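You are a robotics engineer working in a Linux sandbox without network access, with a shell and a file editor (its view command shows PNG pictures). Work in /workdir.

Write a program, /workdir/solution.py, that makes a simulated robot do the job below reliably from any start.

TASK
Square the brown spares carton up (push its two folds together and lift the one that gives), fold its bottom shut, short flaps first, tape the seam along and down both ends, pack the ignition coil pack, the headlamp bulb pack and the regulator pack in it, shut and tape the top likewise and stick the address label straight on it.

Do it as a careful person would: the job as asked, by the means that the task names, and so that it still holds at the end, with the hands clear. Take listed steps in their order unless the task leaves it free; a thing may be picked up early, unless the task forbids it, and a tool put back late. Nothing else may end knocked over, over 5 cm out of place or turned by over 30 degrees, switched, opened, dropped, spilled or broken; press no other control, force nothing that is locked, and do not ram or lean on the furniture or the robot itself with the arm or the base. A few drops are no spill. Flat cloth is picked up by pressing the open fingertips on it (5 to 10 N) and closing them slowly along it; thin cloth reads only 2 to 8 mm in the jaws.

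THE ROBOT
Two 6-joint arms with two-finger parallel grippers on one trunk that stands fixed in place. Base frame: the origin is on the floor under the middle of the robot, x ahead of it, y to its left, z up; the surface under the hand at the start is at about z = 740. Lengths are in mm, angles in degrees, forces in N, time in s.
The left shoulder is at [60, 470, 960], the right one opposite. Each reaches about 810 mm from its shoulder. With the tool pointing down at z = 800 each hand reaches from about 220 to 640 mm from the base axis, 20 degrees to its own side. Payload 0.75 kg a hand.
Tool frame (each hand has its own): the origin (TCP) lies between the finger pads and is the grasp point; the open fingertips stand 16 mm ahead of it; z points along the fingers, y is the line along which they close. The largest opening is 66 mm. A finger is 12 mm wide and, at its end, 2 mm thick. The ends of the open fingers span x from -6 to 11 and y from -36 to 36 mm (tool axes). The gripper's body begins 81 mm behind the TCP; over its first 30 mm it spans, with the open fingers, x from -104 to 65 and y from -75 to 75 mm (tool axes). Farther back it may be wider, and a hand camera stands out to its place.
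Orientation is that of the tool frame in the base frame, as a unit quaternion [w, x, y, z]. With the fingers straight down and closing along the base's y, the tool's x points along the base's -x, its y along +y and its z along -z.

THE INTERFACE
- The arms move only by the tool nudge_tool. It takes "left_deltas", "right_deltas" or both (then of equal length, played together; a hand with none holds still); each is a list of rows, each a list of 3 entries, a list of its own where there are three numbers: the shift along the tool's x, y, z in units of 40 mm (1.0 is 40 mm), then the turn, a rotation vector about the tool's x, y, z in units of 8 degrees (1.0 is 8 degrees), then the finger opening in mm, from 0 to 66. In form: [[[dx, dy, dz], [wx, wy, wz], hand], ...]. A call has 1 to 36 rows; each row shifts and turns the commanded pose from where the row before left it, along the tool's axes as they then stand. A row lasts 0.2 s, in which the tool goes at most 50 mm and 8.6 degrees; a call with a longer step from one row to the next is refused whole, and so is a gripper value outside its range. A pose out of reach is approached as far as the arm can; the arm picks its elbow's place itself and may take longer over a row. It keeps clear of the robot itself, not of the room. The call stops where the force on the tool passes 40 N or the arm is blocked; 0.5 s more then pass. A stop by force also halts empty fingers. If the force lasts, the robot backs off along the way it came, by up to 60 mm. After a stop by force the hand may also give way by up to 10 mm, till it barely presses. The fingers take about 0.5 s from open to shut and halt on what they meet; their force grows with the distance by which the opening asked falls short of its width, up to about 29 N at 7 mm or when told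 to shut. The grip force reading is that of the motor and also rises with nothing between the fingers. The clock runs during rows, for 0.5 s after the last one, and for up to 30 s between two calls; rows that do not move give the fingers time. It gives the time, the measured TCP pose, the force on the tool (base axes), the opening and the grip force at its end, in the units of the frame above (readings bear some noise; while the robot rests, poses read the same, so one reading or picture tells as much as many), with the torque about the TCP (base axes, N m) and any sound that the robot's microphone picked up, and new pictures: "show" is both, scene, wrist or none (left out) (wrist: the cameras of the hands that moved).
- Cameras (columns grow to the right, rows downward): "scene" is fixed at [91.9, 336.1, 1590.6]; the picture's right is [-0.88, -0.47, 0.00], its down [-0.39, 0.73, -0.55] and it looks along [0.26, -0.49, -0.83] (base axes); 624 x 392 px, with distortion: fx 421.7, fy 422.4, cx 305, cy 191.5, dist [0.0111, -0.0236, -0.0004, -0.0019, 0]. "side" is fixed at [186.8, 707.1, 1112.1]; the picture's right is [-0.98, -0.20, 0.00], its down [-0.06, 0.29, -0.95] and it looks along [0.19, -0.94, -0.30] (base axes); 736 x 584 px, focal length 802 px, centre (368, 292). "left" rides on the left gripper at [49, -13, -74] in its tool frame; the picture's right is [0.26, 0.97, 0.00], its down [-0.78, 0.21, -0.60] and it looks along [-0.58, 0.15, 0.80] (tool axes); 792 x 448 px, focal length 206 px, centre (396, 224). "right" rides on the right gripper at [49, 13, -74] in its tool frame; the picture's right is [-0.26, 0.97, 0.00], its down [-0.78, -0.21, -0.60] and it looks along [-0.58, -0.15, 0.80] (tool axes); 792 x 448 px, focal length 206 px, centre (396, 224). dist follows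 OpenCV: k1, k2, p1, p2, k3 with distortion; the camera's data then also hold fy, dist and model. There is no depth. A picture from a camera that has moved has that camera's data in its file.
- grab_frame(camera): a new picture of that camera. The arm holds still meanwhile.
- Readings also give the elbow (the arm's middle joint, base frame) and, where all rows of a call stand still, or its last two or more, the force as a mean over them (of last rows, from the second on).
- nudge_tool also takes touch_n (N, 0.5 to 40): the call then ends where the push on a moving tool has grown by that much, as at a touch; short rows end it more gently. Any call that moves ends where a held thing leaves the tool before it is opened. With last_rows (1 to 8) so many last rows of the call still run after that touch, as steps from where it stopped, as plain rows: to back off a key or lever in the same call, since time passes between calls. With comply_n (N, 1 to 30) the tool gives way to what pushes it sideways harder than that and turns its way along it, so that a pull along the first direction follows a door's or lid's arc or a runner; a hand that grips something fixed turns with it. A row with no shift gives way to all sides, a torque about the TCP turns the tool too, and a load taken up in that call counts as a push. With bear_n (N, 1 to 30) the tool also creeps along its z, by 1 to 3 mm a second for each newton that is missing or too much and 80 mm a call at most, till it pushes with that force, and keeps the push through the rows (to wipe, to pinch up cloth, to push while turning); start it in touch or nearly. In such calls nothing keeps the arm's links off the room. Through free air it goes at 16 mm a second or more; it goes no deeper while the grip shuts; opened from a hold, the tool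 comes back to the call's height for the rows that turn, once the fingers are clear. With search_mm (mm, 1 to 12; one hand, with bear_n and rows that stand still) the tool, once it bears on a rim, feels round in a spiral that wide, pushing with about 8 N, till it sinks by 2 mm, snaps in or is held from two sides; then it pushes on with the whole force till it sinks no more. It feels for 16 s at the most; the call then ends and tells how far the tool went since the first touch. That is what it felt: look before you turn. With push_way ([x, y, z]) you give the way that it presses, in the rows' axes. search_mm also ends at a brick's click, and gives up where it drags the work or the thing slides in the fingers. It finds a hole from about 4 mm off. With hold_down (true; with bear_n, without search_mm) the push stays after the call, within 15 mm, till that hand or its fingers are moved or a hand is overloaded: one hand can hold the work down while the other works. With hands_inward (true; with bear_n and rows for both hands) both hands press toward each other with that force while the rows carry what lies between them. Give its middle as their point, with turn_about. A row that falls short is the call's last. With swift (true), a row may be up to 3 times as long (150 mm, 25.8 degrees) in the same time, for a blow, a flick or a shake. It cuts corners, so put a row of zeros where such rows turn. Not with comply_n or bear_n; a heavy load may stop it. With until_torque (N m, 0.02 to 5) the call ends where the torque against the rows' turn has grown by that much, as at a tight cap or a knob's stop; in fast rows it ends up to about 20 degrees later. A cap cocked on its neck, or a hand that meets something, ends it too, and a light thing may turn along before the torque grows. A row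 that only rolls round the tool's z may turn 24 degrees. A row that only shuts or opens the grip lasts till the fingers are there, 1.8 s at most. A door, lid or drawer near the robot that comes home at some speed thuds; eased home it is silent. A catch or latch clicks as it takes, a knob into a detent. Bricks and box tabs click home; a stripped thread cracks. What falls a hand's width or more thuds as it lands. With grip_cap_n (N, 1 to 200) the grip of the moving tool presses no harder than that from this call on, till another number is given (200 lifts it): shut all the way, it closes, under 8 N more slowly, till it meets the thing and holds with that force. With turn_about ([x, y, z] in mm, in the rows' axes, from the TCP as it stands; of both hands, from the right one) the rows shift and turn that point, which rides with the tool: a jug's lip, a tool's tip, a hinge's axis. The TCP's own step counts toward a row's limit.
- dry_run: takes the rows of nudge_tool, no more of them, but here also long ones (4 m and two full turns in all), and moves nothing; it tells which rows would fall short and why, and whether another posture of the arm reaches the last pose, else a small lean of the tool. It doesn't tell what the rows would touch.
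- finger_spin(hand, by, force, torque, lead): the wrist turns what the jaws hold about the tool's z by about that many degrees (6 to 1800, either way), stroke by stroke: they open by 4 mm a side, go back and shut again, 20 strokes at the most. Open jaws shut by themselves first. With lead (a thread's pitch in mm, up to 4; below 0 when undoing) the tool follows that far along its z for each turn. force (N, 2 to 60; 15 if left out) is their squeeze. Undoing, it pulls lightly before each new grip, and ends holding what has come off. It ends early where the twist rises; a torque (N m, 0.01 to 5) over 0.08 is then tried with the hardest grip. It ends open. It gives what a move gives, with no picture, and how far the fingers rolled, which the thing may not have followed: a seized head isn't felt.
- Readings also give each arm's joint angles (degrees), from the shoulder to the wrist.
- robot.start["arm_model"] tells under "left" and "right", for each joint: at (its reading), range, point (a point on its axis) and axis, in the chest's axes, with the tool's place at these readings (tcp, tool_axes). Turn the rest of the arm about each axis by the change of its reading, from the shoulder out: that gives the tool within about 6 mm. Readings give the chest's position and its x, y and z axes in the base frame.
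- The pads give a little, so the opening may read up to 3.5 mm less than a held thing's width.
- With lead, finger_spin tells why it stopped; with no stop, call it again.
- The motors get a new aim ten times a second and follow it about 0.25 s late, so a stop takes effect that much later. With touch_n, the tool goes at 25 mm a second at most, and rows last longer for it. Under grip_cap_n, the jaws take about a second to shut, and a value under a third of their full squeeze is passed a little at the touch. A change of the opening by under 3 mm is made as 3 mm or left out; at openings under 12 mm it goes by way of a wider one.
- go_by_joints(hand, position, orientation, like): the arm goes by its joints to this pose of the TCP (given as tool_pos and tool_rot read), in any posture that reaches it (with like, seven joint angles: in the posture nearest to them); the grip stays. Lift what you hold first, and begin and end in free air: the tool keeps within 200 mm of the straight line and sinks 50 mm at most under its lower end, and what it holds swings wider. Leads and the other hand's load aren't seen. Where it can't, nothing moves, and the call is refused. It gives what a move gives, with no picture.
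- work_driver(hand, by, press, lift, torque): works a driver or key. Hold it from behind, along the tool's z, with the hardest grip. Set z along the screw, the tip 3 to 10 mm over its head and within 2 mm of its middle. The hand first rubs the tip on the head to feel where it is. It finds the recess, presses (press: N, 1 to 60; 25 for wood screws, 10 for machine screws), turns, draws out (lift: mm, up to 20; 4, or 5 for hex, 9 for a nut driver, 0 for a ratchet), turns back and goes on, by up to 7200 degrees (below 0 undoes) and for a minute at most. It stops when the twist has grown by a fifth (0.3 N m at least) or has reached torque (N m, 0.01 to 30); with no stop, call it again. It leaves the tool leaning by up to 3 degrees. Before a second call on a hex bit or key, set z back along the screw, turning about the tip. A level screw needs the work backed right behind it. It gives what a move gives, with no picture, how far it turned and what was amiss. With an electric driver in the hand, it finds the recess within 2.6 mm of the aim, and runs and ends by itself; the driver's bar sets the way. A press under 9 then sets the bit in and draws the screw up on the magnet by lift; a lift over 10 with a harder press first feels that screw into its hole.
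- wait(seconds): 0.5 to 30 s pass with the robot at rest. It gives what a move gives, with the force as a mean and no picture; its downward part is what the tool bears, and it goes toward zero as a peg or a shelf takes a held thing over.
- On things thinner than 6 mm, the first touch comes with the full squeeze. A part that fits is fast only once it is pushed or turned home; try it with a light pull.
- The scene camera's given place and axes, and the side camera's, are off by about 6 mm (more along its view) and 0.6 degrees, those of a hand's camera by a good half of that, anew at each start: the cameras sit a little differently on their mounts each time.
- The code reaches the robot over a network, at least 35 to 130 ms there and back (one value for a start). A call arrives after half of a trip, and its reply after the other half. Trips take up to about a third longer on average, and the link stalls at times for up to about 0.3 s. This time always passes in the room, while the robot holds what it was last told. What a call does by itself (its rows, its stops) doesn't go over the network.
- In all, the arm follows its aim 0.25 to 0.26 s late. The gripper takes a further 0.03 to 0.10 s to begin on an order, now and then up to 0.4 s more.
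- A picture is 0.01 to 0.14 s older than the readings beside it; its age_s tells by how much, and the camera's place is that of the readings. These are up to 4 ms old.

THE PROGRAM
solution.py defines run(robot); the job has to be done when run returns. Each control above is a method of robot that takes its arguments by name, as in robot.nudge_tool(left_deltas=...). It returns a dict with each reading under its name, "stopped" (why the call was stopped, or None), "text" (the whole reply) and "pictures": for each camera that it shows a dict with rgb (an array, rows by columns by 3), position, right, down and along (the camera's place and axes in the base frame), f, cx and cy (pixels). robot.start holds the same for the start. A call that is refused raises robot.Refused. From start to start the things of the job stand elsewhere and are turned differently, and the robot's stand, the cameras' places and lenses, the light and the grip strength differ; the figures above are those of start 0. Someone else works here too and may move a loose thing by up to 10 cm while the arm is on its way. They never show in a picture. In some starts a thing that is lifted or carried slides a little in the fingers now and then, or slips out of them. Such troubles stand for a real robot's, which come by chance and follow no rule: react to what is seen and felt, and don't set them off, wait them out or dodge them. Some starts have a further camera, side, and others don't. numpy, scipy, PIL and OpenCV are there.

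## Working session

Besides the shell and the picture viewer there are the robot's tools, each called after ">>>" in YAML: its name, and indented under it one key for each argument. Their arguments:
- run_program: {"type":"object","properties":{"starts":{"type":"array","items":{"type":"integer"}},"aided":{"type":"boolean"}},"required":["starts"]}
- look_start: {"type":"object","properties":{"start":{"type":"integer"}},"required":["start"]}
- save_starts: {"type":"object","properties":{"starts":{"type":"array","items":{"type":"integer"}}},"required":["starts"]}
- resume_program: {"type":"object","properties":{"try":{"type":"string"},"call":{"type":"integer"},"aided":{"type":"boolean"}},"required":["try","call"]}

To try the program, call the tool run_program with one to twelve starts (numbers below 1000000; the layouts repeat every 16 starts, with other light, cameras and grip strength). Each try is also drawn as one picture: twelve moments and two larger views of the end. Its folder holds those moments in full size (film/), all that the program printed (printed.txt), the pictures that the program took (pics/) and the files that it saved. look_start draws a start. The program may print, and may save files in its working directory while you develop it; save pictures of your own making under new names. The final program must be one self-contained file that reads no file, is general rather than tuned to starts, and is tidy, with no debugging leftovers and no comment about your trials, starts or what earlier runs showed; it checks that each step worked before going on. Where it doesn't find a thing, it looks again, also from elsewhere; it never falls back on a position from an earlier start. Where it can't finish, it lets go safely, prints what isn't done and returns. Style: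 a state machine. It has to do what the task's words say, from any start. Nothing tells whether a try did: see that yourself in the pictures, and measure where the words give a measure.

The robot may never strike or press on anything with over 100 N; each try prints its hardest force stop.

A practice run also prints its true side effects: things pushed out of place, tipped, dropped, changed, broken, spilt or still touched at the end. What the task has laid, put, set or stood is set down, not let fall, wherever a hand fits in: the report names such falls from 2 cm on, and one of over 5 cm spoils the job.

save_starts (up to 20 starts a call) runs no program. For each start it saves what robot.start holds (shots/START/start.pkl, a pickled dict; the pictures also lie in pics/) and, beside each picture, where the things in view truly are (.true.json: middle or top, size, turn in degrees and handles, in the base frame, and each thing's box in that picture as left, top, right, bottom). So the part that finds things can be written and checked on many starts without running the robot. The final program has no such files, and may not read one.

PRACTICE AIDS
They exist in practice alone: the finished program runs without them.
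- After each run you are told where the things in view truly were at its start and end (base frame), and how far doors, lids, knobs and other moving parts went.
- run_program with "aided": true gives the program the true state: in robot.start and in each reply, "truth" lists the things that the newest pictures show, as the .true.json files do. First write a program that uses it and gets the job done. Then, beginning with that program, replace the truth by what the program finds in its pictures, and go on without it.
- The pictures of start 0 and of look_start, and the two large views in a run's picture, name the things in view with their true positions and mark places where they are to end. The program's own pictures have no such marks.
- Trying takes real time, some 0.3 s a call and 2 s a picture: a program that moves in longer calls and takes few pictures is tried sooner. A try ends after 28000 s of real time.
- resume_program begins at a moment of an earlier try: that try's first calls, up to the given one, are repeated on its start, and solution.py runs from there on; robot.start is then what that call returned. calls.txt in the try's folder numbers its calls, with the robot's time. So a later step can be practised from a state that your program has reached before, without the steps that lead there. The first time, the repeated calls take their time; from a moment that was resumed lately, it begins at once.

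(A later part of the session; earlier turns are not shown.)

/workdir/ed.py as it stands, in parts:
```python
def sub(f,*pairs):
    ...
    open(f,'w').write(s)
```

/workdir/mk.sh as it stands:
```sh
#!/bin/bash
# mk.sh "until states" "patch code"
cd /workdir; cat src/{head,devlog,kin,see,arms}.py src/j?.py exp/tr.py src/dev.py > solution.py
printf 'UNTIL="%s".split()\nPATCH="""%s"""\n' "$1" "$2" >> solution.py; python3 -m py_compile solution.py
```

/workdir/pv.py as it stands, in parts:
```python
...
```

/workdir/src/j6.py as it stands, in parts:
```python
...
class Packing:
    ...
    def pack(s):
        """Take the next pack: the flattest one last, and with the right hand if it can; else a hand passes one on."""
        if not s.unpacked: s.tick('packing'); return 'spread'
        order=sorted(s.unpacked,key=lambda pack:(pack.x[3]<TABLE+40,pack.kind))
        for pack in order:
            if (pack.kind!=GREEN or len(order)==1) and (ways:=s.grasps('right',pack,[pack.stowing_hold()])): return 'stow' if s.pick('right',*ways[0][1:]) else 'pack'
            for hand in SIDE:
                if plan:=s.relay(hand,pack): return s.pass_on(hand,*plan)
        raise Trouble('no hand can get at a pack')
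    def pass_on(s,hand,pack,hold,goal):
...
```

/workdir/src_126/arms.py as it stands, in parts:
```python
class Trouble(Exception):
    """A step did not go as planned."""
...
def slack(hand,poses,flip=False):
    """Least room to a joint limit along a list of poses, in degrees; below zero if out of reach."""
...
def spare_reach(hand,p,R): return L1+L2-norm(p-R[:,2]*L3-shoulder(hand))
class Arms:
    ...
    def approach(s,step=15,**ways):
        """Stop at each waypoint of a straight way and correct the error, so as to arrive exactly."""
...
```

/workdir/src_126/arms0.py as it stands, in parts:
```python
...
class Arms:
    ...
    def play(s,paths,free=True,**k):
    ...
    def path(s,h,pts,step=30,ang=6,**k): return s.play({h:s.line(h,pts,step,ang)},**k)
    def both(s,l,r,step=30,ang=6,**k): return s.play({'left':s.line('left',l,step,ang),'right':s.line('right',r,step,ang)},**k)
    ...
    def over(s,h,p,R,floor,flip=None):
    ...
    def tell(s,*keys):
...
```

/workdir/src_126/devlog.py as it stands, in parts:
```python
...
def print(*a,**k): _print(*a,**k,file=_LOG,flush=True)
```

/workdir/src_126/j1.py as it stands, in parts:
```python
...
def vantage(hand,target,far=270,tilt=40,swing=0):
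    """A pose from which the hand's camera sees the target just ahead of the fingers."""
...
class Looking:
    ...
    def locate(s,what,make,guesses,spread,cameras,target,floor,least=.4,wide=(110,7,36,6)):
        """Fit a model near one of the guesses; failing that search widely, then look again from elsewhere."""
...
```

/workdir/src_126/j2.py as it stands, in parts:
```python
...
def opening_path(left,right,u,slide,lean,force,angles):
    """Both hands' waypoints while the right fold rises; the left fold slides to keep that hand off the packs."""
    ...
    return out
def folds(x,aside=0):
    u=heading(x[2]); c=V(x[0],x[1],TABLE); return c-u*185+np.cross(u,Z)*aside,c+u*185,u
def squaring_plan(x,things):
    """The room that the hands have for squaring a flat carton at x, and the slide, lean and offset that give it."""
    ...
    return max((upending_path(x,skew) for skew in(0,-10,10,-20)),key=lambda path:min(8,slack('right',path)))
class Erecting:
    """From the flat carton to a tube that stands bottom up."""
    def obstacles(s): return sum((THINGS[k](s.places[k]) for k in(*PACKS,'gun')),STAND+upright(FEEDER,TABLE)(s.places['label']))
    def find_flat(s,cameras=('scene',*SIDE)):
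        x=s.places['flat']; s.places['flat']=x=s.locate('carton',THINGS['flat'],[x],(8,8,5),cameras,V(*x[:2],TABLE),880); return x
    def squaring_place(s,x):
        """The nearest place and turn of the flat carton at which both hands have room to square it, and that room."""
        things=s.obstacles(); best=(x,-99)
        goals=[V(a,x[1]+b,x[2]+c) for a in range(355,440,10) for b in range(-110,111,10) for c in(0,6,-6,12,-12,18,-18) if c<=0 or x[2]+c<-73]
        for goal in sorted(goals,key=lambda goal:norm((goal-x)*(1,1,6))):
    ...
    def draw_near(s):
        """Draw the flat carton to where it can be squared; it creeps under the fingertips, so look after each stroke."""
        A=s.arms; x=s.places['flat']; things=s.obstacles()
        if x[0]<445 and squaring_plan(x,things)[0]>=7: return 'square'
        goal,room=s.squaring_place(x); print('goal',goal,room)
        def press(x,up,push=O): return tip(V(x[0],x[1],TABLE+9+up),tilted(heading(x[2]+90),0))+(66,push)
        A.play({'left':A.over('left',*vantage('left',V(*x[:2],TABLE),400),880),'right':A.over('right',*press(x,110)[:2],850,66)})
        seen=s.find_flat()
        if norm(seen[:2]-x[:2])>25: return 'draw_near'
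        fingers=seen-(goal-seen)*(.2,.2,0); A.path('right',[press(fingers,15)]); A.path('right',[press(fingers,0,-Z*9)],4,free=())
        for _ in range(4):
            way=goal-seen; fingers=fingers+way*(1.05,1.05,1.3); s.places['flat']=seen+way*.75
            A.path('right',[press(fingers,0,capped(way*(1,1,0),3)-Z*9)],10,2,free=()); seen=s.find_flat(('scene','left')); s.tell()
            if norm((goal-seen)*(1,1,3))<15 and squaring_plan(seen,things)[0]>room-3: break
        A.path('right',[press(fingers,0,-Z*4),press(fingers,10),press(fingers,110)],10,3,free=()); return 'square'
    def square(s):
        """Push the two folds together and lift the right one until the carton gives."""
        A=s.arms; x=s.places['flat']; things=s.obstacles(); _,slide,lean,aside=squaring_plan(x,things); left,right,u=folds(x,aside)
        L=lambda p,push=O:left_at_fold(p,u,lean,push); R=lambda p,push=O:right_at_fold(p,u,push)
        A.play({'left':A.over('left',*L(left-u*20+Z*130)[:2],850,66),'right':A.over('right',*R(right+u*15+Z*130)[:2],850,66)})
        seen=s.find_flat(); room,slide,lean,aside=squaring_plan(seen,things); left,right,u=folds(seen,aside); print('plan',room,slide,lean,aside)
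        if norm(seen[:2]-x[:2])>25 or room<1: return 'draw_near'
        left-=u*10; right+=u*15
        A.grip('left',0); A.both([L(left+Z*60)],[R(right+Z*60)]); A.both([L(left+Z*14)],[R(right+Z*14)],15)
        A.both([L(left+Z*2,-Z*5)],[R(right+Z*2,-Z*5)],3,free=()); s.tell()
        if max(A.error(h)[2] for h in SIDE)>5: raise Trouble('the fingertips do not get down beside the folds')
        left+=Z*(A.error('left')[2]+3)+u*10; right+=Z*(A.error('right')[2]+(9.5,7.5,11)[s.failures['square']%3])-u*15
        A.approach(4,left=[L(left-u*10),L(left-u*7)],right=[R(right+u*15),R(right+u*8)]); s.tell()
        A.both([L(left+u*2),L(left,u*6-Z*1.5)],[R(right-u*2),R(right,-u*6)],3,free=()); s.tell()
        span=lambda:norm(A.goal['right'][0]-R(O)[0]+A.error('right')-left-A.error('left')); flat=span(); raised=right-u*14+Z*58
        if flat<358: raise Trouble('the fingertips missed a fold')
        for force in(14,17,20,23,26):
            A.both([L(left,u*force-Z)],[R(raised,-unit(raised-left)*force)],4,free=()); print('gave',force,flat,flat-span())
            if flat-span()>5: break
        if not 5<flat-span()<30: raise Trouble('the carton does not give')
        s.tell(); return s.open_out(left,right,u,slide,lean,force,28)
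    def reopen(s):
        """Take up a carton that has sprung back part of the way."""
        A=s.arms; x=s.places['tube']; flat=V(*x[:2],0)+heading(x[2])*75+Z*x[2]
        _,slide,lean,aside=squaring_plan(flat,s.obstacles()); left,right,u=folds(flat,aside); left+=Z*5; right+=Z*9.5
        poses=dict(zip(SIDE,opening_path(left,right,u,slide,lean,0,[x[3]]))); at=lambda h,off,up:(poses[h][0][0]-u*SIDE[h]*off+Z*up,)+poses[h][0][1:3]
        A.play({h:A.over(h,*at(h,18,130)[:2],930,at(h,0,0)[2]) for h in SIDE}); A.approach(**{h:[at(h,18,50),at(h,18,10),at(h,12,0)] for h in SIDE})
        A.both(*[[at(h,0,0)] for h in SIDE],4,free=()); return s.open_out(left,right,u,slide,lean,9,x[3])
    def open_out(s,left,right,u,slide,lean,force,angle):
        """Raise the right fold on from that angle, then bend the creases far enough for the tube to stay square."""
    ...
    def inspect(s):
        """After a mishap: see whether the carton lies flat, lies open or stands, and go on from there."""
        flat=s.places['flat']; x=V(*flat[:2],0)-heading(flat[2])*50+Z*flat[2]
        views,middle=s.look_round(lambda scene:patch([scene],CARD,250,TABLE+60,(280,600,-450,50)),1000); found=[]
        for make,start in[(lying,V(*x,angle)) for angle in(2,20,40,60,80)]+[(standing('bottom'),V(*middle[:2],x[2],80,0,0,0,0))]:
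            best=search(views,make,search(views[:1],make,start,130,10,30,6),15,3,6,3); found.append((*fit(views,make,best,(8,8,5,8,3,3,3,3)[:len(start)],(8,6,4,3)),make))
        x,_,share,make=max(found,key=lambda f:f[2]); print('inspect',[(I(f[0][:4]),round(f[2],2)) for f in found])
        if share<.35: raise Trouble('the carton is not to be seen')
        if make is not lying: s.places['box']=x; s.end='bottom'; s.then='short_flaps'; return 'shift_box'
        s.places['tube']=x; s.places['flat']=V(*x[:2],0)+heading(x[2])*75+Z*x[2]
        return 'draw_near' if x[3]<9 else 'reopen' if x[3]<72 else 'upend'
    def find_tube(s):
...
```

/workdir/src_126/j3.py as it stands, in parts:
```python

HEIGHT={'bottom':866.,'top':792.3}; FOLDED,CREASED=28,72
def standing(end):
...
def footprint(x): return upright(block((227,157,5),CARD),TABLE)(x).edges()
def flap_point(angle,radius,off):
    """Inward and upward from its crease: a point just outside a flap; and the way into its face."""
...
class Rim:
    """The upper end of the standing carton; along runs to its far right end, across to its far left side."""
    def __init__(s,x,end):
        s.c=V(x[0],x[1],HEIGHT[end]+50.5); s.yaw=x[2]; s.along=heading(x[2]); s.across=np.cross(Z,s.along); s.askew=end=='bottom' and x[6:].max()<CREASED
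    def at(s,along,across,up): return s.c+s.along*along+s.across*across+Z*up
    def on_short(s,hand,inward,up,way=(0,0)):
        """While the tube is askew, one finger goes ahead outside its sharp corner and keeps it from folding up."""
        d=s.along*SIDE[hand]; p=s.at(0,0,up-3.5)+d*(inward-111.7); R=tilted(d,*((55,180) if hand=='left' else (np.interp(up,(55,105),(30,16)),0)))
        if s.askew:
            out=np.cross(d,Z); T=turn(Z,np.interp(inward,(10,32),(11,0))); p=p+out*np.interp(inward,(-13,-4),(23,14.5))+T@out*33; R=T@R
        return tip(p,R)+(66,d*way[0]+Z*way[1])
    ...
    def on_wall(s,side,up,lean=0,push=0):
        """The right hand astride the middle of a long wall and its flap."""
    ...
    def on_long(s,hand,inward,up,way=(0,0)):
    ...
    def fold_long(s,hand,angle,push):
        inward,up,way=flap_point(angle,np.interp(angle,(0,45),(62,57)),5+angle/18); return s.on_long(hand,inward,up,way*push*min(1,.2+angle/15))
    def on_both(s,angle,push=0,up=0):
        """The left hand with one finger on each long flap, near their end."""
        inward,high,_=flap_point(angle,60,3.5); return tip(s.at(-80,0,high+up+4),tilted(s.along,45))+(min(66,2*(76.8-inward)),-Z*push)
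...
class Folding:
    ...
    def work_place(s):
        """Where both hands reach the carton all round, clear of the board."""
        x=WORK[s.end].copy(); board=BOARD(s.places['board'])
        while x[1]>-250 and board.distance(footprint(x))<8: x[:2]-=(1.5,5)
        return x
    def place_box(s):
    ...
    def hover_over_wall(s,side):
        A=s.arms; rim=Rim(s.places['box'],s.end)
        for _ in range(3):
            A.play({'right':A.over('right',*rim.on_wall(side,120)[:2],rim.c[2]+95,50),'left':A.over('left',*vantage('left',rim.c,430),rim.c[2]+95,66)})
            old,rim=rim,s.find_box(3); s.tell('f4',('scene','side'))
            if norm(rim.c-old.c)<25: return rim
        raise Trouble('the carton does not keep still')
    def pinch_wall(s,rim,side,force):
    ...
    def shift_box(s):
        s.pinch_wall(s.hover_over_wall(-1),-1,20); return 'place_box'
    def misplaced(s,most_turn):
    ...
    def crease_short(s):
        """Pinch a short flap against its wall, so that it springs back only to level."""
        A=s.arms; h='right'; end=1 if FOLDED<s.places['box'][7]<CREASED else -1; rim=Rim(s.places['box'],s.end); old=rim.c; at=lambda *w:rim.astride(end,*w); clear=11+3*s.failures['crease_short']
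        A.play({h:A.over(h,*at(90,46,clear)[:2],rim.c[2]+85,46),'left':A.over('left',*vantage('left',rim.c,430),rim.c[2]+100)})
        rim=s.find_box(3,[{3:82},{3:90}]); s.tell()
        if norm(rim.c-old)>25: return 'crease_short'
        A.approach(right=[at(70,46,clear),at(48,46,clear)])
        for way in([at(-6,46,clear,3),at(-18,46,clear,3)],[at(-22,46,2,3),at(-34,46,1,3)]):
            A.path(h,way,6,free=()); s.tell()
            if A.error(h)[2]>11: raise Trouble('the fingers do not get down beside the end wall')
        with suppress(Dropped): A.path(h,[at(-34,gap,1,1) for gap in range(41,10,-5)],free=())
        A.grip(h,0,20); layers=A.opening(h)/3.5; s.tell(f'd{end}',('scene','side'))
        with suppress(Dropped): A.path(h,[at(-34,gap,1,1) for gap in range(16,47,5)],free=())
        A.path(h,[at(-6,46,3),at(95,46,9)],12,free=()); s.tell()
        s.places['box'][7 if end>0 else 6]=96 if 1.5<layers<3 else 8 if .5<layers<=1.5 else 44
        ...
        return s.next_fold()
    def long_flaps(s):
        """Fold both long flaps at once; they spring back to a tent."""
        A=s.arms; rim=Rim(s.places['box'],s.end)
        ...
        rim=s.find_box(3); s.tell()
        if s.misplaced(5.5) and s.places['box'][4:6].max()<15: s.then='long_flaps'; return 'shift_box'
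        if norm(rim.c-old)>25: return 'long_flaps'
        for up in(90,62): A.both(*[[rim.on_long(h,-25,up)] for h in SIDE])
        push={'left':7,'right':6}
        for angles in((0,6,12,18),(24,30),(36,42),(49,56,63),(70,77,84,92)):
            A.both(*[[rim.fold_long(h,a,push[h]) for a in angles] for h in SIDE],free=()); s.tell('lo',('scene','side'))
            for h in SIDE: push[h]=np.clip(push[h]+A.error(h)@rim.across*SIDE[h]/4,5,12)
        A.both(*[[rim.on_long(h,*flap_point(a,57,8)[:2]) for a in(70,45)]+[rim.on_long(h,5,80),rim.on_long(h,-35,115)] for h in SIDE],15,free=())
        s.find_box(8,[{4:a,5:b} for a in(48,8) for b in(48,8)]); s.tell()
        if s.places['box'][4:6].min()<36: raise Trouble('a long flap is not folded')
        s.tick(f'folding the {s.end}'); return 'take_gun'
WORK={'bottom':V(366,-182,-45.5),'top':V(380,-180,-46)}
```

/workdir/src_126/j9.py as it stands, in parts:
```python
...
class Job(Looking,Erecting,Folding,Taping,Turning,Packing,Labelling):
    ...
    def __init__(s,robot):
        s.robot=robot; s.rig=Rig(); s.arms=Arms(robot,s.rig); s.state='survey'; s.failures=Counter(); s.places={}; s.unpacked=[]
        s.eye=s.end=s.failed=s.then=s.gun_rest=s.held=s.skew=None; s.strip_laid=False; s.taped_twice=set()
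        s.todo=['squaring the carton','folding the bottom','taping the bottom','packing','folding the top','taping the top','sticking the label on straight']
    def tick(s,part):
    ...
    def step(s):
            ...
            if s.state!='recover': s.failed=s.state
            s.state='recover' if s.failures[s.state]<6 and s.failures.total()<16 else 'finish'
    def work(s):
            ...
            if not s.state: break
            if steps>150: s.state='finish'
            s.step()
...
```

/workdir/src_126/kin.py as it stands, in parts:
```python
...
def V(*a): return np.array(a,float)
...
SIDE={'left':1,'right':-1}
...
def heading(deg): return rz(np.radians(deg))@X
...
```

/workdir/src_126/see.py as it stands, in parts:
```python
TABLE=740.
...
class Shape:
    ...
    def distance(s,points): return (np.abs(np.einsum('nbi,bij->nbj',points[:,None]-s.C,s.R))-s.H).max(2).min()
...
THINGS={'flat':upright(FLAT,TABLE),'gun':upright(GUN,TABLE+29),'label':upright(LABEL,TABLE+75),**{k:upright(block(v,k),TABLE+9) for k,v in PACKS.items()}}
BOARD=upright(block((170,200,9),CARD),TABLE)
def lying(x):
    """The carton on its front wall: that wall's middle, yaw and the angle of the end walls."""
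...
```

```bash
cd /workdir && grep -n "lying\|THINGS=\|'flat'" src/see.py | cut -c1-260; sed -n '/== square/,/== short_flaps/p' runs/126_start58/log.txt | cut -c1-200 | head -100
```

```text
175:THINGS={'flat':upright(FLAT,TABLE),'gun':upright(GUN,TABLE+29),'label':upright(LABEL,TABLE+75),**{k:upright(block(v,k),TABLE+9) for k,v in PACKS.items()}}
177:def lying(x):
188:    """The lying gun, turned about its roll to where its handle best covers red; and how much of the handle shows red then."""
196:    if name=='flat':
== square call 37 t=89 real=185
   found 41 [388.3, -318.6, -90.8] [1.2 0.8] 0.64
plan 5.026284837857588 30 30 33
   U  l e 0 2 -3 f 2 -3 -6 g0 r e -2 1 -3 f -3 -2 2 g66
   U  l e 0 0 -1 f 0 0 0 g0 r e 0 0 0 f 0 0 0 g66
   U  l e 2 0 -1 f -2 -3 0 g0 r e -2 -1 0 f 1 7 -2 g66
gave 14 372.9943552428925 7.929163413855804
   U  l e 1 -3 0 f -3 -8 4 g0 r e 0 -4 4 f 3 17 -11 g66
  STOP 50 stopped in row 5 (left hand): the force on the tool passed its limit at 40 N (the readings are from after the stop); the commanded pose is now the mea
square: stopped in row 5 (left hand): the force on the tool passed its limit at 40 N (the readings are from after the stop); the commanded pose is now the measured one
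   T tr1 - B -/-/-/- T -/-/-/- | l e 0 0 0 f 0 0 -1 g0 r e 0 0 0 f 0 0 -2 g66
== recover call 50 t=108 real=211
== inspect call 57 t=114 real=215
inspect [('388 -242 -89 7', np.float64(0.74)), ('388 -242 -89 7', np.float64(0.73)), ('391 -284 -90 40', np.float64(0.16)), ('389 -246 -89 61', np.float64(0.23)), ('389 -241 -89 79', np.float64(0.19))
== draw_near call 65 t=130 real=234
== square call 65 t=130 real=234
   found 71 [399.7, -314.2, -88.5] [1.4 0.9] 0.54
plan 5.026284837857588 30 30 33
   U  l e 0 3 -3 f 0 0 -4 g0 r e -1 0 -2 f 0 0 -2 g66
   U  l e 0 2 -1 f 0 0 0 g0 r e 3 2 1 f 0 0 0 g66
   U  l e 1 -2 -1 f -1 -4 1 g0 r e 1 -2 1 f 2 7 -6 g66
gave 14 372.1071319393679 16.062059580239236
   U  l e -4 -7 -1 f -3 -5 5 g0 r e 0 1 4 f 2 14 -11 g66
   U  l e -2 -2 -1 f -2 3 3 g0 r e 3 -12 -1 f -2 10 -4 g66
   U  l e 1 3 -7 f -2 4 3 g66 r e -3 1 -5 f -1 1 -2 g66
   U  l e 1 2 -4 f -2 3 2 g66 r e -4 1 -10 f -2 0 3 g66
   U  l e 1 2 -2 f -1 2 1 g66 r e -3 -2 -1 f -1 0 3 g66
== upend call 84 t=181 real=290
   found 88 [386.4, -251.9, -83.4, 80.1] [1.2 2. ] 0.13
   found 92 [417.2, -269.6, -83.7, 88.1] [1.4 3.1] 0.07
   found 96 [394.4, -271.2, -87.8, 87.2] [1.2 2.4] 0.09
upend: the carton is not to be seen
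   T tr2 - B -/-/-/- T -/-/-/- | l e -2 -1 -3 f 0 0 0 g66 r e -1 -2 1 f 1 1 -2 g66
== recover call 93 t=198 real=323
== inspect call 103 t=206 real=326
inspect [('375 -140 -84 -1', np.float64(0.28)), ('379 -168 -82 21', np.float64(0.17)), ('376 -142 -83 36', np.float64(0.5)), ('379 -162 -83 60', np.float64(0.17)), ('407 -242 -88 73', np.float64(0.15)
== reopen call 110 t=223 real=348
  STOP 116 stopped in row 4 (left hand): the force on the tool passed its limit at 40 N (the readings are from after the stop); the commanded pose is now the mea
reopen: stopped in row 4 (left hand): the force on the tool passed its limit at 40 N (the readings are from after the stop); the commanded pose is now the measured one
   T tr3 - B -/-/-/- T -/-/-/- | l e 0 0 0 f 0 0 -2 g0 r e 0 0 0 f 0 0 -2 g66
== recover call 116 t=240 real=365
== inspect call 123 t=246 real=369
inspect [('374 -140 -83 -1', np.float64(0.27)), ('378 -167 -83 19', np.float64(0.16)), ('376 -145 -83 36', np.float64(0.47)), ('378 -162 -83 60', np.float64(0.16)), ('408 -247 -89 74', np.float64(0.15
== reopen call 130 t=262 real=388
  STOP 136 stopped in row 3 (left hand): the force on the tool passed its limit at 40 N (the readings are from after the stop); the commanded pose is now the mea
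reopen: stopped in row 3 (left hand): the force on the tool passed its limit at 40 N (the readings are from after the stop); the commanded pose is now the measured one
   T tr4 - B -/-/-/- T -/-/-/- | l e 0 0 0 f 0 0 -2 g0 r e 0 0 0 f 0 0 -2 g66
== recover call 136 t=279 real=404
== inspect call 143 t=284 real=408
inspect [('375 -140 -83 -1', np.float64(0.27)), ('377 -162 -83 19', np.float64(0.16)), ('376 -144 -83 37', np.float64(0.48)), ('379 -162 -83 60', np.float64(0.18)), ('407 -243 -86 75', np.float64(0.16
== reopen call 150 t=301 real=427
  STOP 157 stopped in row 26 (left hand): the force on the tool passed its limit at 40 N (the readings are from after the stop); the commanded pose is now the me
reopen: stopped in row 26 (left hand): the force on the tool passed its limit at 40 N (the readings are from after the stop); the commanded pose is now the measured one
   T tr5 - B -/-/-/- T -/-/-/- | l e 0 0 0 f 0 -1 -1 g0 r e 0 0 0 f 0 0 -2 g66
== recover call 157 t=324 real=451
== inspect call 164 t=329 real=456
inspect [('381 -166 -84 5', np.float64(0.71)), ('381 -166 -84 6', np.float64(0.71)), ('369 -34 -83 40', np.float64(0.16)), ('373 -36 -83 59', np.float64(0.13)), ('369 -29 -83 73', np.float64(0.16)), (
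== draw_near call 171 t=345 real=474
goal [ 355.  -240.5  -77.9] 9.748714935830971
   found 176 [392.2, -238.0, -83.5] [1.1 0.9] 0.54
   found 181 [355.6, -244.2, -77.2] [1.6 1.2] 0.68
   U  l e -1 3 -11 f -1 3 3 g66 r e 2 0 3 f -2 2 -15 g66
== square call 182 t=370 real=501
   found 186 [358.6, -240.0, -76.7] [1.3 0.8] 0.49
plan 10 70 20 0
   U  l e 0 1 -2 f 0 -1 -5 g0 r e -1 -1 -2 f 0 0 -2 g66
   U  l e -1 0 -1 f 0 0 0 g0 r e 1 1 1 f 0 0 0 g66
   U  l e 2 -1 -1 f 0 -4 1 g0 r e 1 -3 1 f -1 8 -3 g66
gave 14 372.1480131202554 16.365631956862842
   U  l e 1 -4 0 f -1 -6 4 g0 r e 0 2 4 f 1 14 -10 g66
   U  l e -3 -4 -1 f 0 0 3 g0 r e 6 -10 1 f -2 11 -6 g66
   U  l e 1 2 -4 f -1 1 2 g66 r e -3 1 -6 f 1 1 -1 g66
   U  l e 1 2 -2 f -1 1 1 g66 r e -2 -1 -9 f -2 1 1 g66
   U  l e 2 2 0 f 0 -1 0 g66 r e 0 0 0 f 1 1 -1 g66
== upend call 199 t=412 real=549
   found 203 [369.1, -252.3, -78.5, 82.3] [1.2 2. ] 0.12
   found 207 [359.4, -231.5, -75.3, 77.8] [2.9 3.6] 0.1
   found 211 [347.7, -221.7, -78.6, 82.9] [1.3 3.4] 0.12
upend: the carton is not to be seen
   T tr6 - B -/-/-/- T -/-/-/- | l e -1 -1 -2 f 0 -1 0 g66 r e 0 -1 -1 f -1 0 1 g66
== recover call 208 t=428 real=577
== inspect call 218 t=436 real=580
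inspect [('329 -151 -81 0', np.float64(0.2)), ('327 -154 -78 21', np.float64(0.24)), ('332 -152 -79 36', np.float64(0.54)), ('331 -174 -83 58', np.float64(0.11)), ('340 -142 -74 79', np.float64(0.07))
== reopen call 225 t=453 real=599
   U  l e -5 -2 -2 f 1 0 4 g0 r e 3 -4 -2 f -2 7 0 g66
   U  l e 1 2 -2 f 0 1 1 g66 r e -2 1 -3 f -1 1 -2 g66
   U  l e 2 2 -1 f 1 -2 0 g66 r e 5 1 5 f -1 3 -15 g64
   U  l e 2 2 1 f 2 -4 -2 g66 r e 0 -1 -2 f 0 0 2 g66
== upend call 236 t=493 real=643
   found 240 [345.8, -228.1, -79.4, 84.1] [1.  1.1] 0.52
   U u0 l e 3 2 4 f 2 -4 -3 g66 r e 2 1 0 f -6 -2 2 g3
   U u1 l e 3 2 5 f 2 -4 -3 g66 r e 0 0 -2 f 1 0 0 g3
== place_box call 246 t=511 real=663
== short_flaps call 249 t=516 real=671
```

```bash
cd /workdir && sed -n 170,186p src/see.py | cut -c1-260; ls runs/126_start58/*.png | head -30; RUN=126_start58 python3 pv.py 3 tr1c tr1l tr3c tr3l tr5c tr5l
```

```text
        y[:2]+=shifts[score.argmax(),:2]
        if score.max()>best[0]: best=(score.max(),y)
    return best[1]
def upright(shape,z): return lambda x:shape.placed(V(x[0],x[1],z),rz(np.radians(x[2])))
FLAT=carton(2).placed(V(0,0,6.1),np.column_stack([X,Z,-Y]))
THINGS={'flat':upright(FLAT,TABLE),'gun':upright(GUN,TABLE+29),'label':upright(LABEL,TABLE+75),**{k:upright(block(v,k),TABLE+9) for k,v in PACKS.items()}}
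BOARD=upright(block((170,200,9),CARD),TABLE)
def lying(x):
    """The carton on its front wall: that wall's middle, yaw and the angle of the end walls."""
    u=heading(x[2]); a=np.radians(x[3])
    return carton(x[3]).placed(V(x[0],x[1],TABLE+3.5)+75*(u*np.cos(a)+Z*np.sin(a)),np.column_stack([u,Z,np.cross(u,Z)]))
def patch(views,kind,size,z,area):
    """Middles of the places on the level z where a patch of that size best shows the material."""
    xs,ys=np.arange(area[0],area[1],3.),np.arange(area[2],area[3],3.); P=np.stack(np.meshgrid(xs,ys,[z]),-1)[:,:,0]
    m=sum(view.shows(kind,P) for view in views); m=cv2.GaussianBlur(m,(0,0),size/9)-cv2.GaussianBlur(m,(0,0),size/3)
    return P[np.unravel_index(m.argmax(),m.shape)]
PACK_AREA=(265,600,-300,400); GUN_AREA=(230,720,-760,420)
runs/126_start58/film.png
runs/126_start58/tr10c.png
runs/126_start58/tr10i.png
runs/126_start58/tr10l.png
runs/126_start58/tr10r.png
runs/126_start58/tr11c.png
runs/126_start58/tr11i.png
runs/126_start58/tr11l.png
runs/126_start58/tr11r.png
runs/126_start58/tr12c.png
runs/126_start58/tr12i.png
runs/126_start58/tr12l.png
runs/126_start58/tr12r.png
runs/126_start58/tr13c.png
runs/126_start58/tr13i.png
runs/126_start58/tr13l.png
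runs/126_start58/tr13r.png
runs/126_start58/tr14c.png
runs/126_start58/tr14i.png
runs/126_start58/tr14l.png
runs/126_start58/tr14r.png
runs/126_start58/tr1c.png
runs/126_start58/tr1i.png
runs/126_start58/tr1l.png
runs/126_start58/tr1r.png
runs/126_start58/tr2c.png
runs/126_start58/tr2i.png
runs/126_start58/tr2l.png
runs/126_start58/tr2r.png
runs/126_start58/tr3c.png
```

View /workdir/v/m.png

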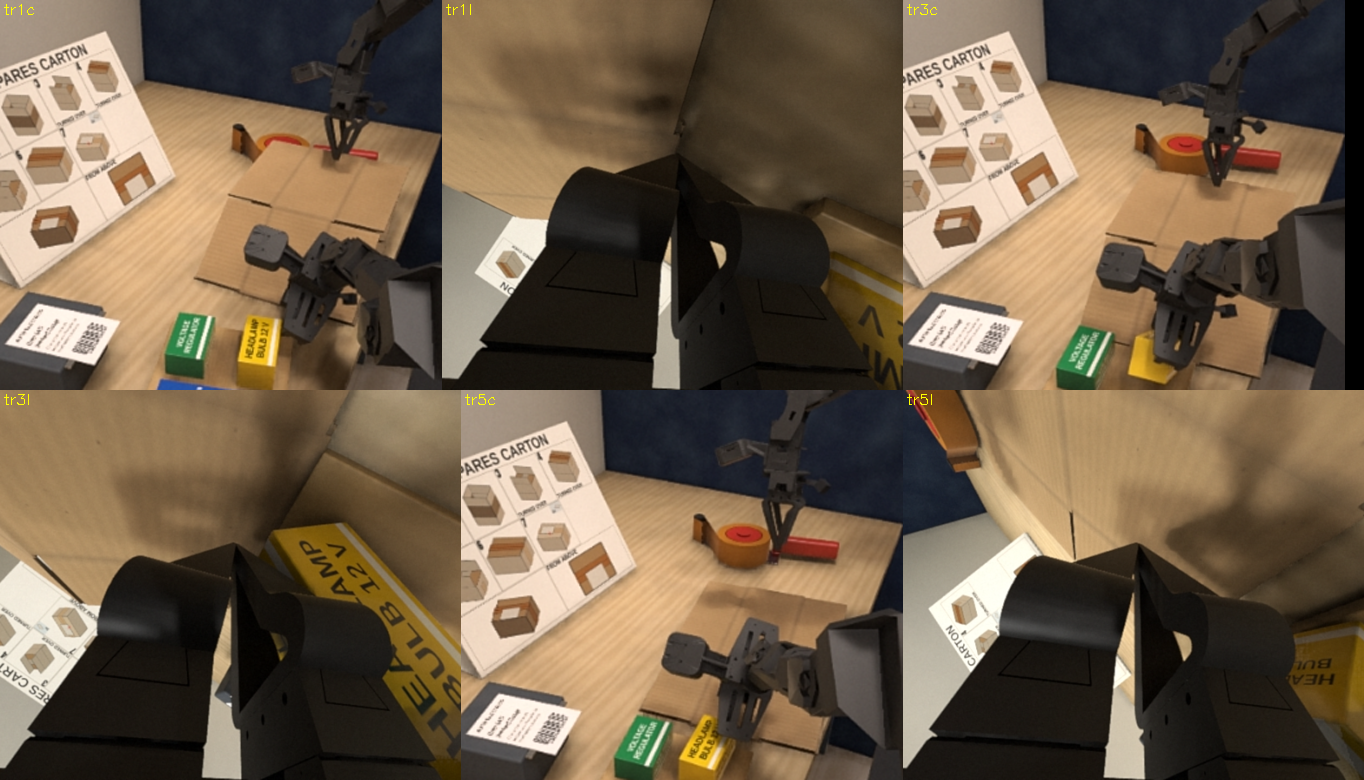

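```bash
cd /workdir && cat > e1.py <<'EOF'
from ed import sub
sub('j2.py',
"""    def find_flat(s,cameras=('scene',*SIDE)):
        x=s.places['flat']; s.places['flat']=x=s.locate('carton',THINGS['flat'],[x],(8,8,5),cameras,V(*x[:2],TABLE),880); return x""",
"""    def find_flat(s,angle,cameras=('scene',*SIDE)):
        x=s.places['flat']; make=lambda x:lying(np.r_[x-heading(x[2])*75,angle])
        s.places['flat']=x=s.locate('carton',make,[x],(8,8,5),cameras,V(*x[:2],TABLE),880+sprung_rise(angle)); return x""",
"def folds(x,aside=0):","def sprung_rise(angle): return 150*(np.sin(np.radians(angle))-np.sin(np.radians(2)))\ndef folds(x,aside=0):",
"""        A.play({'left':A.over('left',*vantage('left',V(*x[:2],TABLE),400),880),'right':A.over('right',*press(x,110)[:2],850,66)})
        seen=s.find_flat()""",
"""        rise=sprung_rise(s.sprung); A.play({'left':A.over('left',*vantage('left',V(*x[:2],TABLE),400),880+rise),'right':A.over('right',*press(x,110+rise)[:2],850+rise,66)})
        seen=s.find_flat(s.sprung)""",
"A.path('right',[press(fingers,15)]); A.path('right',[press(fingers,0,-Z*9)],4,free=())",
"A.path('right',[press(fingers,15+rise)]); A.path('right',[press(fingers,0,-Z*9)],4,free=())",
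"seen=s.find_flat(('scene','left'))","seen=s.find_flat(2,('scene','left'))",
"press(fingers,110)],10,3,free=()); return 'square'","press(fingers,110)],10,3,free=()); return 'square' if s.sprung<AJAR else 'inspect'",
"seen=s.find_flat(); room","seen=s.find_flat(s.sprung); room",
"""        A.approach(4,left=[L(left-u*10),L(left-u*7)],right=[R(right+u*15),R(right+u*8)]); s.tell()
        A.both([L(left+u*2),L(left,u*6-Z*1.5)],[R(right-u*2),R(right,-u*6)],3,free=()); s.tell()""",
"""        fold=right+Z*sprung_rise(s.sprung); A.approach(4,left=[L(left-u*10),L(left-u*7)],right=[R(fold+u*15),R(fold+u*8)]); s.tell()
        A.both([L(left+u*2),L(left,u*6-Z*1.5)],[R(fold-u*2),R(fold,-u*6)],3,free=()); s.tell()""",
"""        A=s.arms; x=s.places['tube']; flat=V(*x[:2],0)+heading(x[2])*75+Z*x[2]
        _,slide,lean,aside=squaring_plan(flat,s.obstacles()); left,right,u=folds(flat,aside); left+=Z*5; right+=Z*9.5
        poses=dict(zip(SIDE,opening_path(left,right,u,slide,lean,0,[x[3]]))); at""",
"""        A=s.arms; x=s.places['flat']; room,slide,lean,aside=squaring_plan(x,s.obstacles())
        if room<4 or x[0]>445: return 'draw_near'
        left,right,u=folds(x,aside); left+=Z*5; right+=Z*9.5
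        poses=dict(zip(SIDE,opening_path(left,right,u,slide,lean,0,[s.sprung]))); at""",
"return s.open_out(left,right,u,slide,lean,9,x[3])","return s.open_out(left,right,u,slide,lean,9 if s.sprung>25 else 14,s.sprung)",
"""s.places['flat']=V(*x[:2],0)+heading(x[2])*75+Z*x[2]
        return 'draw_near' if x[3]<9 else""","""s.places['flat']=x[:3]+heading(x[2])*75; s.sprung=max(2,x[3])
        return 'draw_near' if x[3]<AJAR else""",
"class Erecting:","AJAR=12\nclass Erecting:")
sub('j3.py',
"s.askew=end=='bottom' and x[6:].max()<CREASED","s.askew=end=='bottom' and x[6:].max()<CREASED\n        s.splay=dict(zip(SIDE,np.maximum(0,-x[4:6])*1.3))",
"np.interp(inward,(-13,-4),(23,14.5))","np.interp(inward,(-13,-4),(23+s.splay[hand],14.5))",
"""    def on_both(s,""","""    def back_long(s,hand,angle,push):
        \"\"\"Waypoint of a hand that backs its long wall while the other hand folds.\"\"\"
        return s.on_long(hand,-4,-8,(push*min(1,.2+angle/15)*np.cos(np.radians(angle)),-1))
    def on_both(s,""",
'''        """Where both hands reach the carton all round, clear of the board."""
        x=WORK[s.end].copy(); board=BOARD(s.places['board'])
        while x[1]>-250 and board.distance(footprint(x))<8: x[:2]-=(1.5,5)
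''','''        """Where both hands reach the carton all round, clear of the board; or aside, to make room round a pack."""
        x=WORK[s.end].copy(); board=BOARD(s.places['board']); gun=THINGS['gun'](s.places['gun'])
        while x[1]>-250 and board.distance(footprint(x))<8: x[:2]-=(1.5,5)
        while s.aside and x[1]>-255 and gun.distance(footprint(x))>20: x[1]-=5
''',
"s.pinch_wall(s.hover_over_wall(-1),-1,20); return 'place_box'","side=-1 if s.places['box'][4]<UPRIGHT else 1; s.pinch_wall(s.hover_over_wall(side),side,20); return 'place_box'",
"FOLDED,CREASED=28,72","UPRIGHT,FOLDED,TENTED,CREASED=18,28,36,72",
"clear=11+3*s.failures['crease_short']","clear=11+3*(s.failures['crease_short']%3)",
'''        """Fold both long flaps at once; they spring back to a tent."""''','''        """Fold both long flaps at once, or one while the other hand backs its wall; they spring back to a tent."""''',
"if s.misplaced(5.5) and s.places['box'][4:6].max()<15:","angles=s.places['box'][4:6]; backs=dict(zip(('right','left'),(angles>TENTED)&(angles.min()<FOLDED)))\n        if s.misplaced(5.5) and angles.min()<UPRIGHT:",
"""        for up in(90,62): A.both(*[[rim.on_long(h,-25,up)] for h in SIDE])
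        push={'left':7,'right':6}
""","""        for above in(28,0): A.both(*[[rim.on_long(h,-25,above+(-8 if backs[h] else 62))] for h in SIDE])
        push={'left':7,'right':6}; way={h:rim.back_long if backs[h] else rim.fold_long for h in SIDE}
""",
"[[rim.fold_long(h,a,push[h]) for a in angles]","[[way[h](h,a,push[h]) for a in angles]",
"""        A.both(*[[rim.on_long(h,*flap_point(a,57,8)[:2]) for a in(70,45)]+[rim.on_long(h,5,80),rim.on_long(h,-35,115)] for h in SIDE],15,free=())
""","""        back=lambda h:[(-8,-8),(-30,0),(-35,60)] if backs[h] else[flap_point(a,57,8)[:2] for a in(70,45)]+[(5,80)]
        A.both(*[[rim.on_long(h,*w) for w in back(h)+[(-35,115)]] for h in SIDE],15,free=())
""",
"min()<36: raise Trouble('a long flap","min()<TENTED: raise Trouble('a long flap",
"""        if s.places['box'][4:6].min()<TENTED: raise Trouble('a long flap is not folded')
""","""        if s.places['box'][4:6].min()<TENTED: raise Trouble('a long flap is not folded')
""",
"""        A=s.arms; rim=Rim(s.places['box'],s.end)
        A.play({h:A.over(h,*rim.on_long(h,-35,115)[:2]""","""        A=s.arms; rim=Rim(s.places['box'],s.end); s.then='long_flaps'
        if s.misplaced(12) and s.places['box'][4:6].min()<UPRIGHT: return 'shift_box'
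        A.play({h:A.over(h,*rim.on_long(h,-35,115)[:2]""",
"s.then='long_flaps'; return 'shift_box'","return 'shift_box'")
sub('j6.py',"if not s.unpacked: s.tick('packing'); return 'spread'","if not s.unpacked: s.tick('packing'); s.aside=False; return 'spread'",
"        raise Trouble('no hand can get at a pack')","        if s.aside: raise Trouble('no hand can get at a pack')\n        s.aside=True; s.then='pack'; return 'shift_box'")
sub('j9.py',"s.strip_laid=False; s.taped","s.strip_laid=s.aside=False; s.sprung=2; s.taped","s.failures[s.state]<6 and s.failures.total()<16","s.failures[s.state]<8 and s.failures.total()<24","steps>150","steps>200")
EOF
python3 e1.py && cat > s18.py <<'EOF'
from pj import *
for end in ('bottom','top'):
  for d in (O,V(25,20,0),V(-20,-25,0),V(20,-25,5),V(20,-25,-5)):
    x=np.r_[WORK[end]+d,90,0,0,96,96]; rim=Rim(x,end)
    print(end,d,[ (h,round(slack(h,[rim.on_long(h,*w) for w in((-35,115),(-25,20),(-25,-8),(-4,-8))])),round(spare_reach(h,*rim.on_long(h,-4,-8)[:2])),round(spare_reach(h,*rim.fold_long(h,92,0)[:2]))) for h in SIDE], round(slack('right',[rim.on_wall(1,120),rim.on_wall(1,0)])))
EOF
python3 s18.py
```

```text
bottom [0. 0. 0.] [('left', 33, 105, 94), ('right', 38, 327, 266)] 24
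bottom [25. 20.  0.] [('left', 33, 103, 96), ('right', 43, 300, 238)] 11
bottom [-20. -25.   0.] [('left', 32, 98, 84), ('right', 32, 354, 294)] 29
bottom [ 20. -25.   5.] [('left', 30, 88, 71), ('right', 36, 336, 275)] 24
bottom [ 20. -25.  -5.] [('left', 23, 56, 53), ('right', 38, 328, 267)] 24
top [0. 0. 0.] [('left', 24, 100, 94), ('right', 33, 345, 283)] 33
top [25. 20.  0.] [('left', 23, 97, 95), ('right', 40, 315, 252)] 26
top [-20. -25.   0.] [('left', 23, 94, 84), ('right', 27, 376, 313)] 39
top [ 20. -25.   5.] [('left', 21, 84, 71), ('right', 32, 354, 291)] 34
top [ 20. -25.  -5.] [('left', 14, 50, 51), ('right', 33, 345, 282)] 33
```

```bash
cd /workdir
./mk.sh "" "AIDED=True; UNTIL=['take_gun','crease_short']"; grep -n "^==" runs/126_start60/log.txt | sed -n 22,34p; grep -n "^==" runs/126_start67/log.txt | sed -n 22,32p
```

```text
124:== pack call 187 t=399 real=547
131:== pack call 201 t=427 real=580
137:== recover call 208 t=440 real=599
138:== find_pack call 217 t=445 real=604
141:== pack call 226 t=460 real=621
148:== recover call 232 t=470 real=635
149:== find_pack call 239 t=475 real=640
152:== pack call 248 t=493 real=658
159:== pack call 263 t=514 real=680
163:== stow call 272 t=527 real=691
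167:== stow call 273 t=530 real=699
175:== pack call 290 t=550 real=727
179:== stow call 300 t=560 real=736
124:== pack call 187 t=412 real=589
131:== pack call 201 t=440 real=622
134:== pack call 202 t=446 real=627
138:== pack call 205 t=454 real=637
142:== pack call 208 t=460 real=644
149:== recover call 217 t=475 real=662
150:== find_pack call 224 t=480 real=666
153:== pack call 233 t=501 real=686
160:== pack call 248 t=531 real=718
164:== stow call 257 t=545 real=734
172:== pack call 270 t=564 real=759
```

>>> resume_program:
  try: "126_start59"
  call: 185
  aided: true

```text
start 59: the program ran to its end; ended at 411 s after 48 calls; force stops 1, the hardest at 40 N; side effects: none; picture: runs/127_start59/film.png
truly, at the start (base frame, mm): brown spares carton middle [376.0, -180.0, 742.0], turned -99.0 degrees; ignition coil pack middle [337.0, 222.0, 770.0], turned -93.0 degrees; brown spares carton inside top [332.0, -173.0, 818.0], turned -99.0 degrees; headlamp bulb pack middle [286.0, 117.0, 771.0], turned -93.0 degrees; regulator pack middle [375.0, 112.0, 767.0], turned -93.0 degrees; address label middle [533.0, 99.0, 815.0], turned -84.0 degrees; small goods board middle [333.0, 154.0, 744.0], turned -93.0 degrees; brown spares carton left wall middle [381.0, -145.0, 748.0], turned to 2.0 degrees (shut 90.0, open 0.0); brown spares carton left bottom flap middle [298.0, -132.0, 748.0], turned to 0.0 degrees (shut 90.0, open 0.0); brown spares carton front bottom flap middle [288.0, -166.0, 742.0], turned to 0.0 degrees (shut 90.0, open 0.0); brown spares carton left top flap middle [465.0, -158.0, 748.0], turned to 0.0 degrees (shut 90.0, open 0.0); brown spares carton back wall middle [352.0, -328.0, 751.0], turned to 178.0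 degrees (shut 90.0, open 0.0); brown spares carton front top flap middle [464.0, -194.0, 742.0], turned to 0.0 degrees (shut 90.0, open 0.0); brown spares carton back bottom flap middle [265.0, -314.0, 751.0], turned to 0.0 degrees (shut 90.0, open 0.0); label feeder middle [559.0, 102.0, 777.0], turned -84.0 degrees; brown spares carton back top flap middle [440.0, -342.0, 751.0], turned to 0.0 degrees (shut 90.0, open 0.0)
truly, at the end (base frame, mm): brown spares carton middle [305.0, -227.0, 866.0], turned -47.0 degrees; ignition coil pack middle [337.0, 222.0, 770.0], turned -93.0 degrees; brown spares carton inside top [361.0, -175.0, 911.0], turned -47.0 degrees; headlamp bulb pack middle [286.0, 117.0, 771.0], turned -93.0 degrees; regulator pack middle [375.0, 112.0, 767.0], turned -93.0 degrees; address label middle [533.0, 99.0, 815.0], turned -84.0 degrees; brown spares carton back bottom flap middle [404.0, -142.0, 947.0], turned to 37.2 degrees (shut 90.0, open 0.0); brown spares carton front bottom flap middle [324.0, -209.0, 945.0], turned to 44.0 degrees (shut 90.0, open 0.0); brown spares carton left bottom flap middle [311.0, -124.0, 910.0], turned to 94.5 degrees (shut 90.0, open 0.0); brown spares carton back wall middle [421.0, -127.0, 866.0], turned to 92.6 degrees (shut 90.0, open 0.0); brown spares carton right bottom flap middle [415.0, -230.0, 912.0], turned to 92.3 degrees (shut 90.0, open 0.0); brown spares carton left wall middle [286.0, -96.0, 866.0], turned to 87.4 degrees (shut 90.0, open 0.0); brown spares carton right wall middle [440.0, -258.0, 866.0], turned to 87.4 degrees (shut 90.0, open 0.0); brown spares carton back top flap middle [418.0, -130.0, 778.0], turned to 6.5 degrees (shut 90.0, open 0.0); brown spares carton front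 top flap middle [305.0, -227.0, 778.0], turned to 0.8 degrees (shut 90.0, open 0.0); brown spares carton left top flap middle [286.0, -96.0, 781.0], turned to -0.3 degrees (shut 90.0, open 0.0)
truly, parts that move: brown spares carton left wall turns from 90 (shut) to 0 (open) degrees: 2 at the start, 2 to 135 on the way, 87.4 at the end; brown spares carton left bottom flap turns from 90 (shut) to 0 (open) degrees: 0 at the start, 0 to 172 on the way, 94.5 at the end; brown spares carton front bottom flap turns from 90 (shut) to 0 (open) degrees: 0 at the start, -7.4 to 88.7 on the way, 44 at the end; brown spares carton left top flap turns from 90 (shut) to 0 (open) degrees: 0 at the start, -0.4 to 0 on the way, -0.3 at the end; brown spares carton back wall turns from 90 (shut) to 0 (open) degrees: 178 at the start, 45 to 178 on the way, 92.6 at the end; brown spares carton front top flap turns from 90 (shut) to 0 (open) degrees: 0 at the start, -0.2 to 7.5 on the way, 0.8 at the end; brown spares carton back bottom flap turns from 90 (shut) to 0 (open) degrees: 0 at the start, -22.4 to 82.2 on the way, 37.2 at the end; brown spares carton back top flap turns from 90 (shut) to 0 (open) degrees: 0 at the start, -2.1 to 18.7 on the way, 6.5 at the end
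```

```bash
cd /workdir && cut -c1-190 runs/127_start59/log.txt
```

```text
resumed (np.float64(0.10000000000013642), '/workdir/runs/126_start59/job.pkl')
== recover call 185 t=365 real=0
== long_flaps call 188 t=370 real=4
   found 192 [381.9, -166.2, -51.6, 86.5, 12.0, 37.2, 90.0, 97.1] [0.9 1.2] 0.73
   T  c 375 -167 866 l -52/-0 hz -1.00 th 87 B 8/37/95/92 T 0/6/0/- | l e -2 2 0 f 1 -1 0 g66 r e -4 0 -4 f 0 -1 1 g66
== shift_box call 189 t=372 real=9
   found 197 [384.1, -169.3, -51.8, 85.9, 8.0, 37.9, 90.8, 97.6] [1. 1.] 0.58
   T f4 c 376 -168 866 l -52/0 hz -1.00 th 87 B 8/37/95/92 T 0/-/0/0 | l e -1 1 0 f -1 0 0 g66 r e -1 2 0 f 1 0 0 g50
   T  c 374 -169 868 l -52/0 hz -1.00 th 87 B 3/37/95/92 T 0/-/0/0 | l e -2 2 -1 f 0 0 0 g66 r e -1 0 -3 f 0 0 3 g3
== place_box call 202 t=383 real=23
== long_flaps call 206 t=390 real=32
   found 210 [363.3, -178.1, -46.3, 86.9, 8.5, 37.1, 90.5, 96.8] [0.9 1.2] 0.69
   T  c 357 -179 866 l -47/-0 hz -1.00 th 87 B 5/37/94/92 T 0/6/0/- | l e 6 4 0 f 0 -2 0 g66 r e 0 -2 0 f -1 -1 0 g66
   T lo c 353 -184 866 l -46/-0 hz -1.00 th 87 B 20/37/94/92 T 0/5/0/- | l e -6 -5 -3 f -4 -3 2 g65 r e -2 3 1 f 4 0 -1 g66
   T lo c 359 -179 869 l -47/0 hz -1.00 th 87 B 22/37/94/92 T 0/7/0/- | l e 2 1 -4 f -1 -6 -1 g65 r e -1 2 0 f 3 2 -3 g66
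   T lo c 360 -178 867 l -47/-0 hz -1.00 th 87 B 32/37/94/92 T 0/10/0/- | l e 3 2 -5 f -2 -5 -1 g65 r e -2 1 0 f 5 2 -4 g66
   T lo c 361 -178 866 l -46/-0 hz -1.00 th 87 B 53/37/94/92 T 0/12/0/- | l e 2 2 -6 f -1 -5 1 g66 r e -2 1 -1 f 2 0 -4 g66
   T lo c 360 -179 866 l -46/-0 hz -1.00 th 88 B 89/37/94/92 T 1/10/0/- | l e 1 1 -6 f 0 -1 3 g66 r e -3 0 -2 f 2 0 -6 g66
   found 232 [367.6, -172.8, -46.2, 89.8, 45.3, 38.0, 91.1, 98.0] [0.9 1.3] 0.71
   T  c 363 -177 866 l -47/-0 hz -1.00 th 87 B 44/37/94/92 T 1/6/0/- | l e 2 -1 -6 f 0 0 2 g66 r e -1 -3 -3 f -1 0 3 g66
== take_gun call 229 t=408 real=69
== end call 233 t=408 real=69
```

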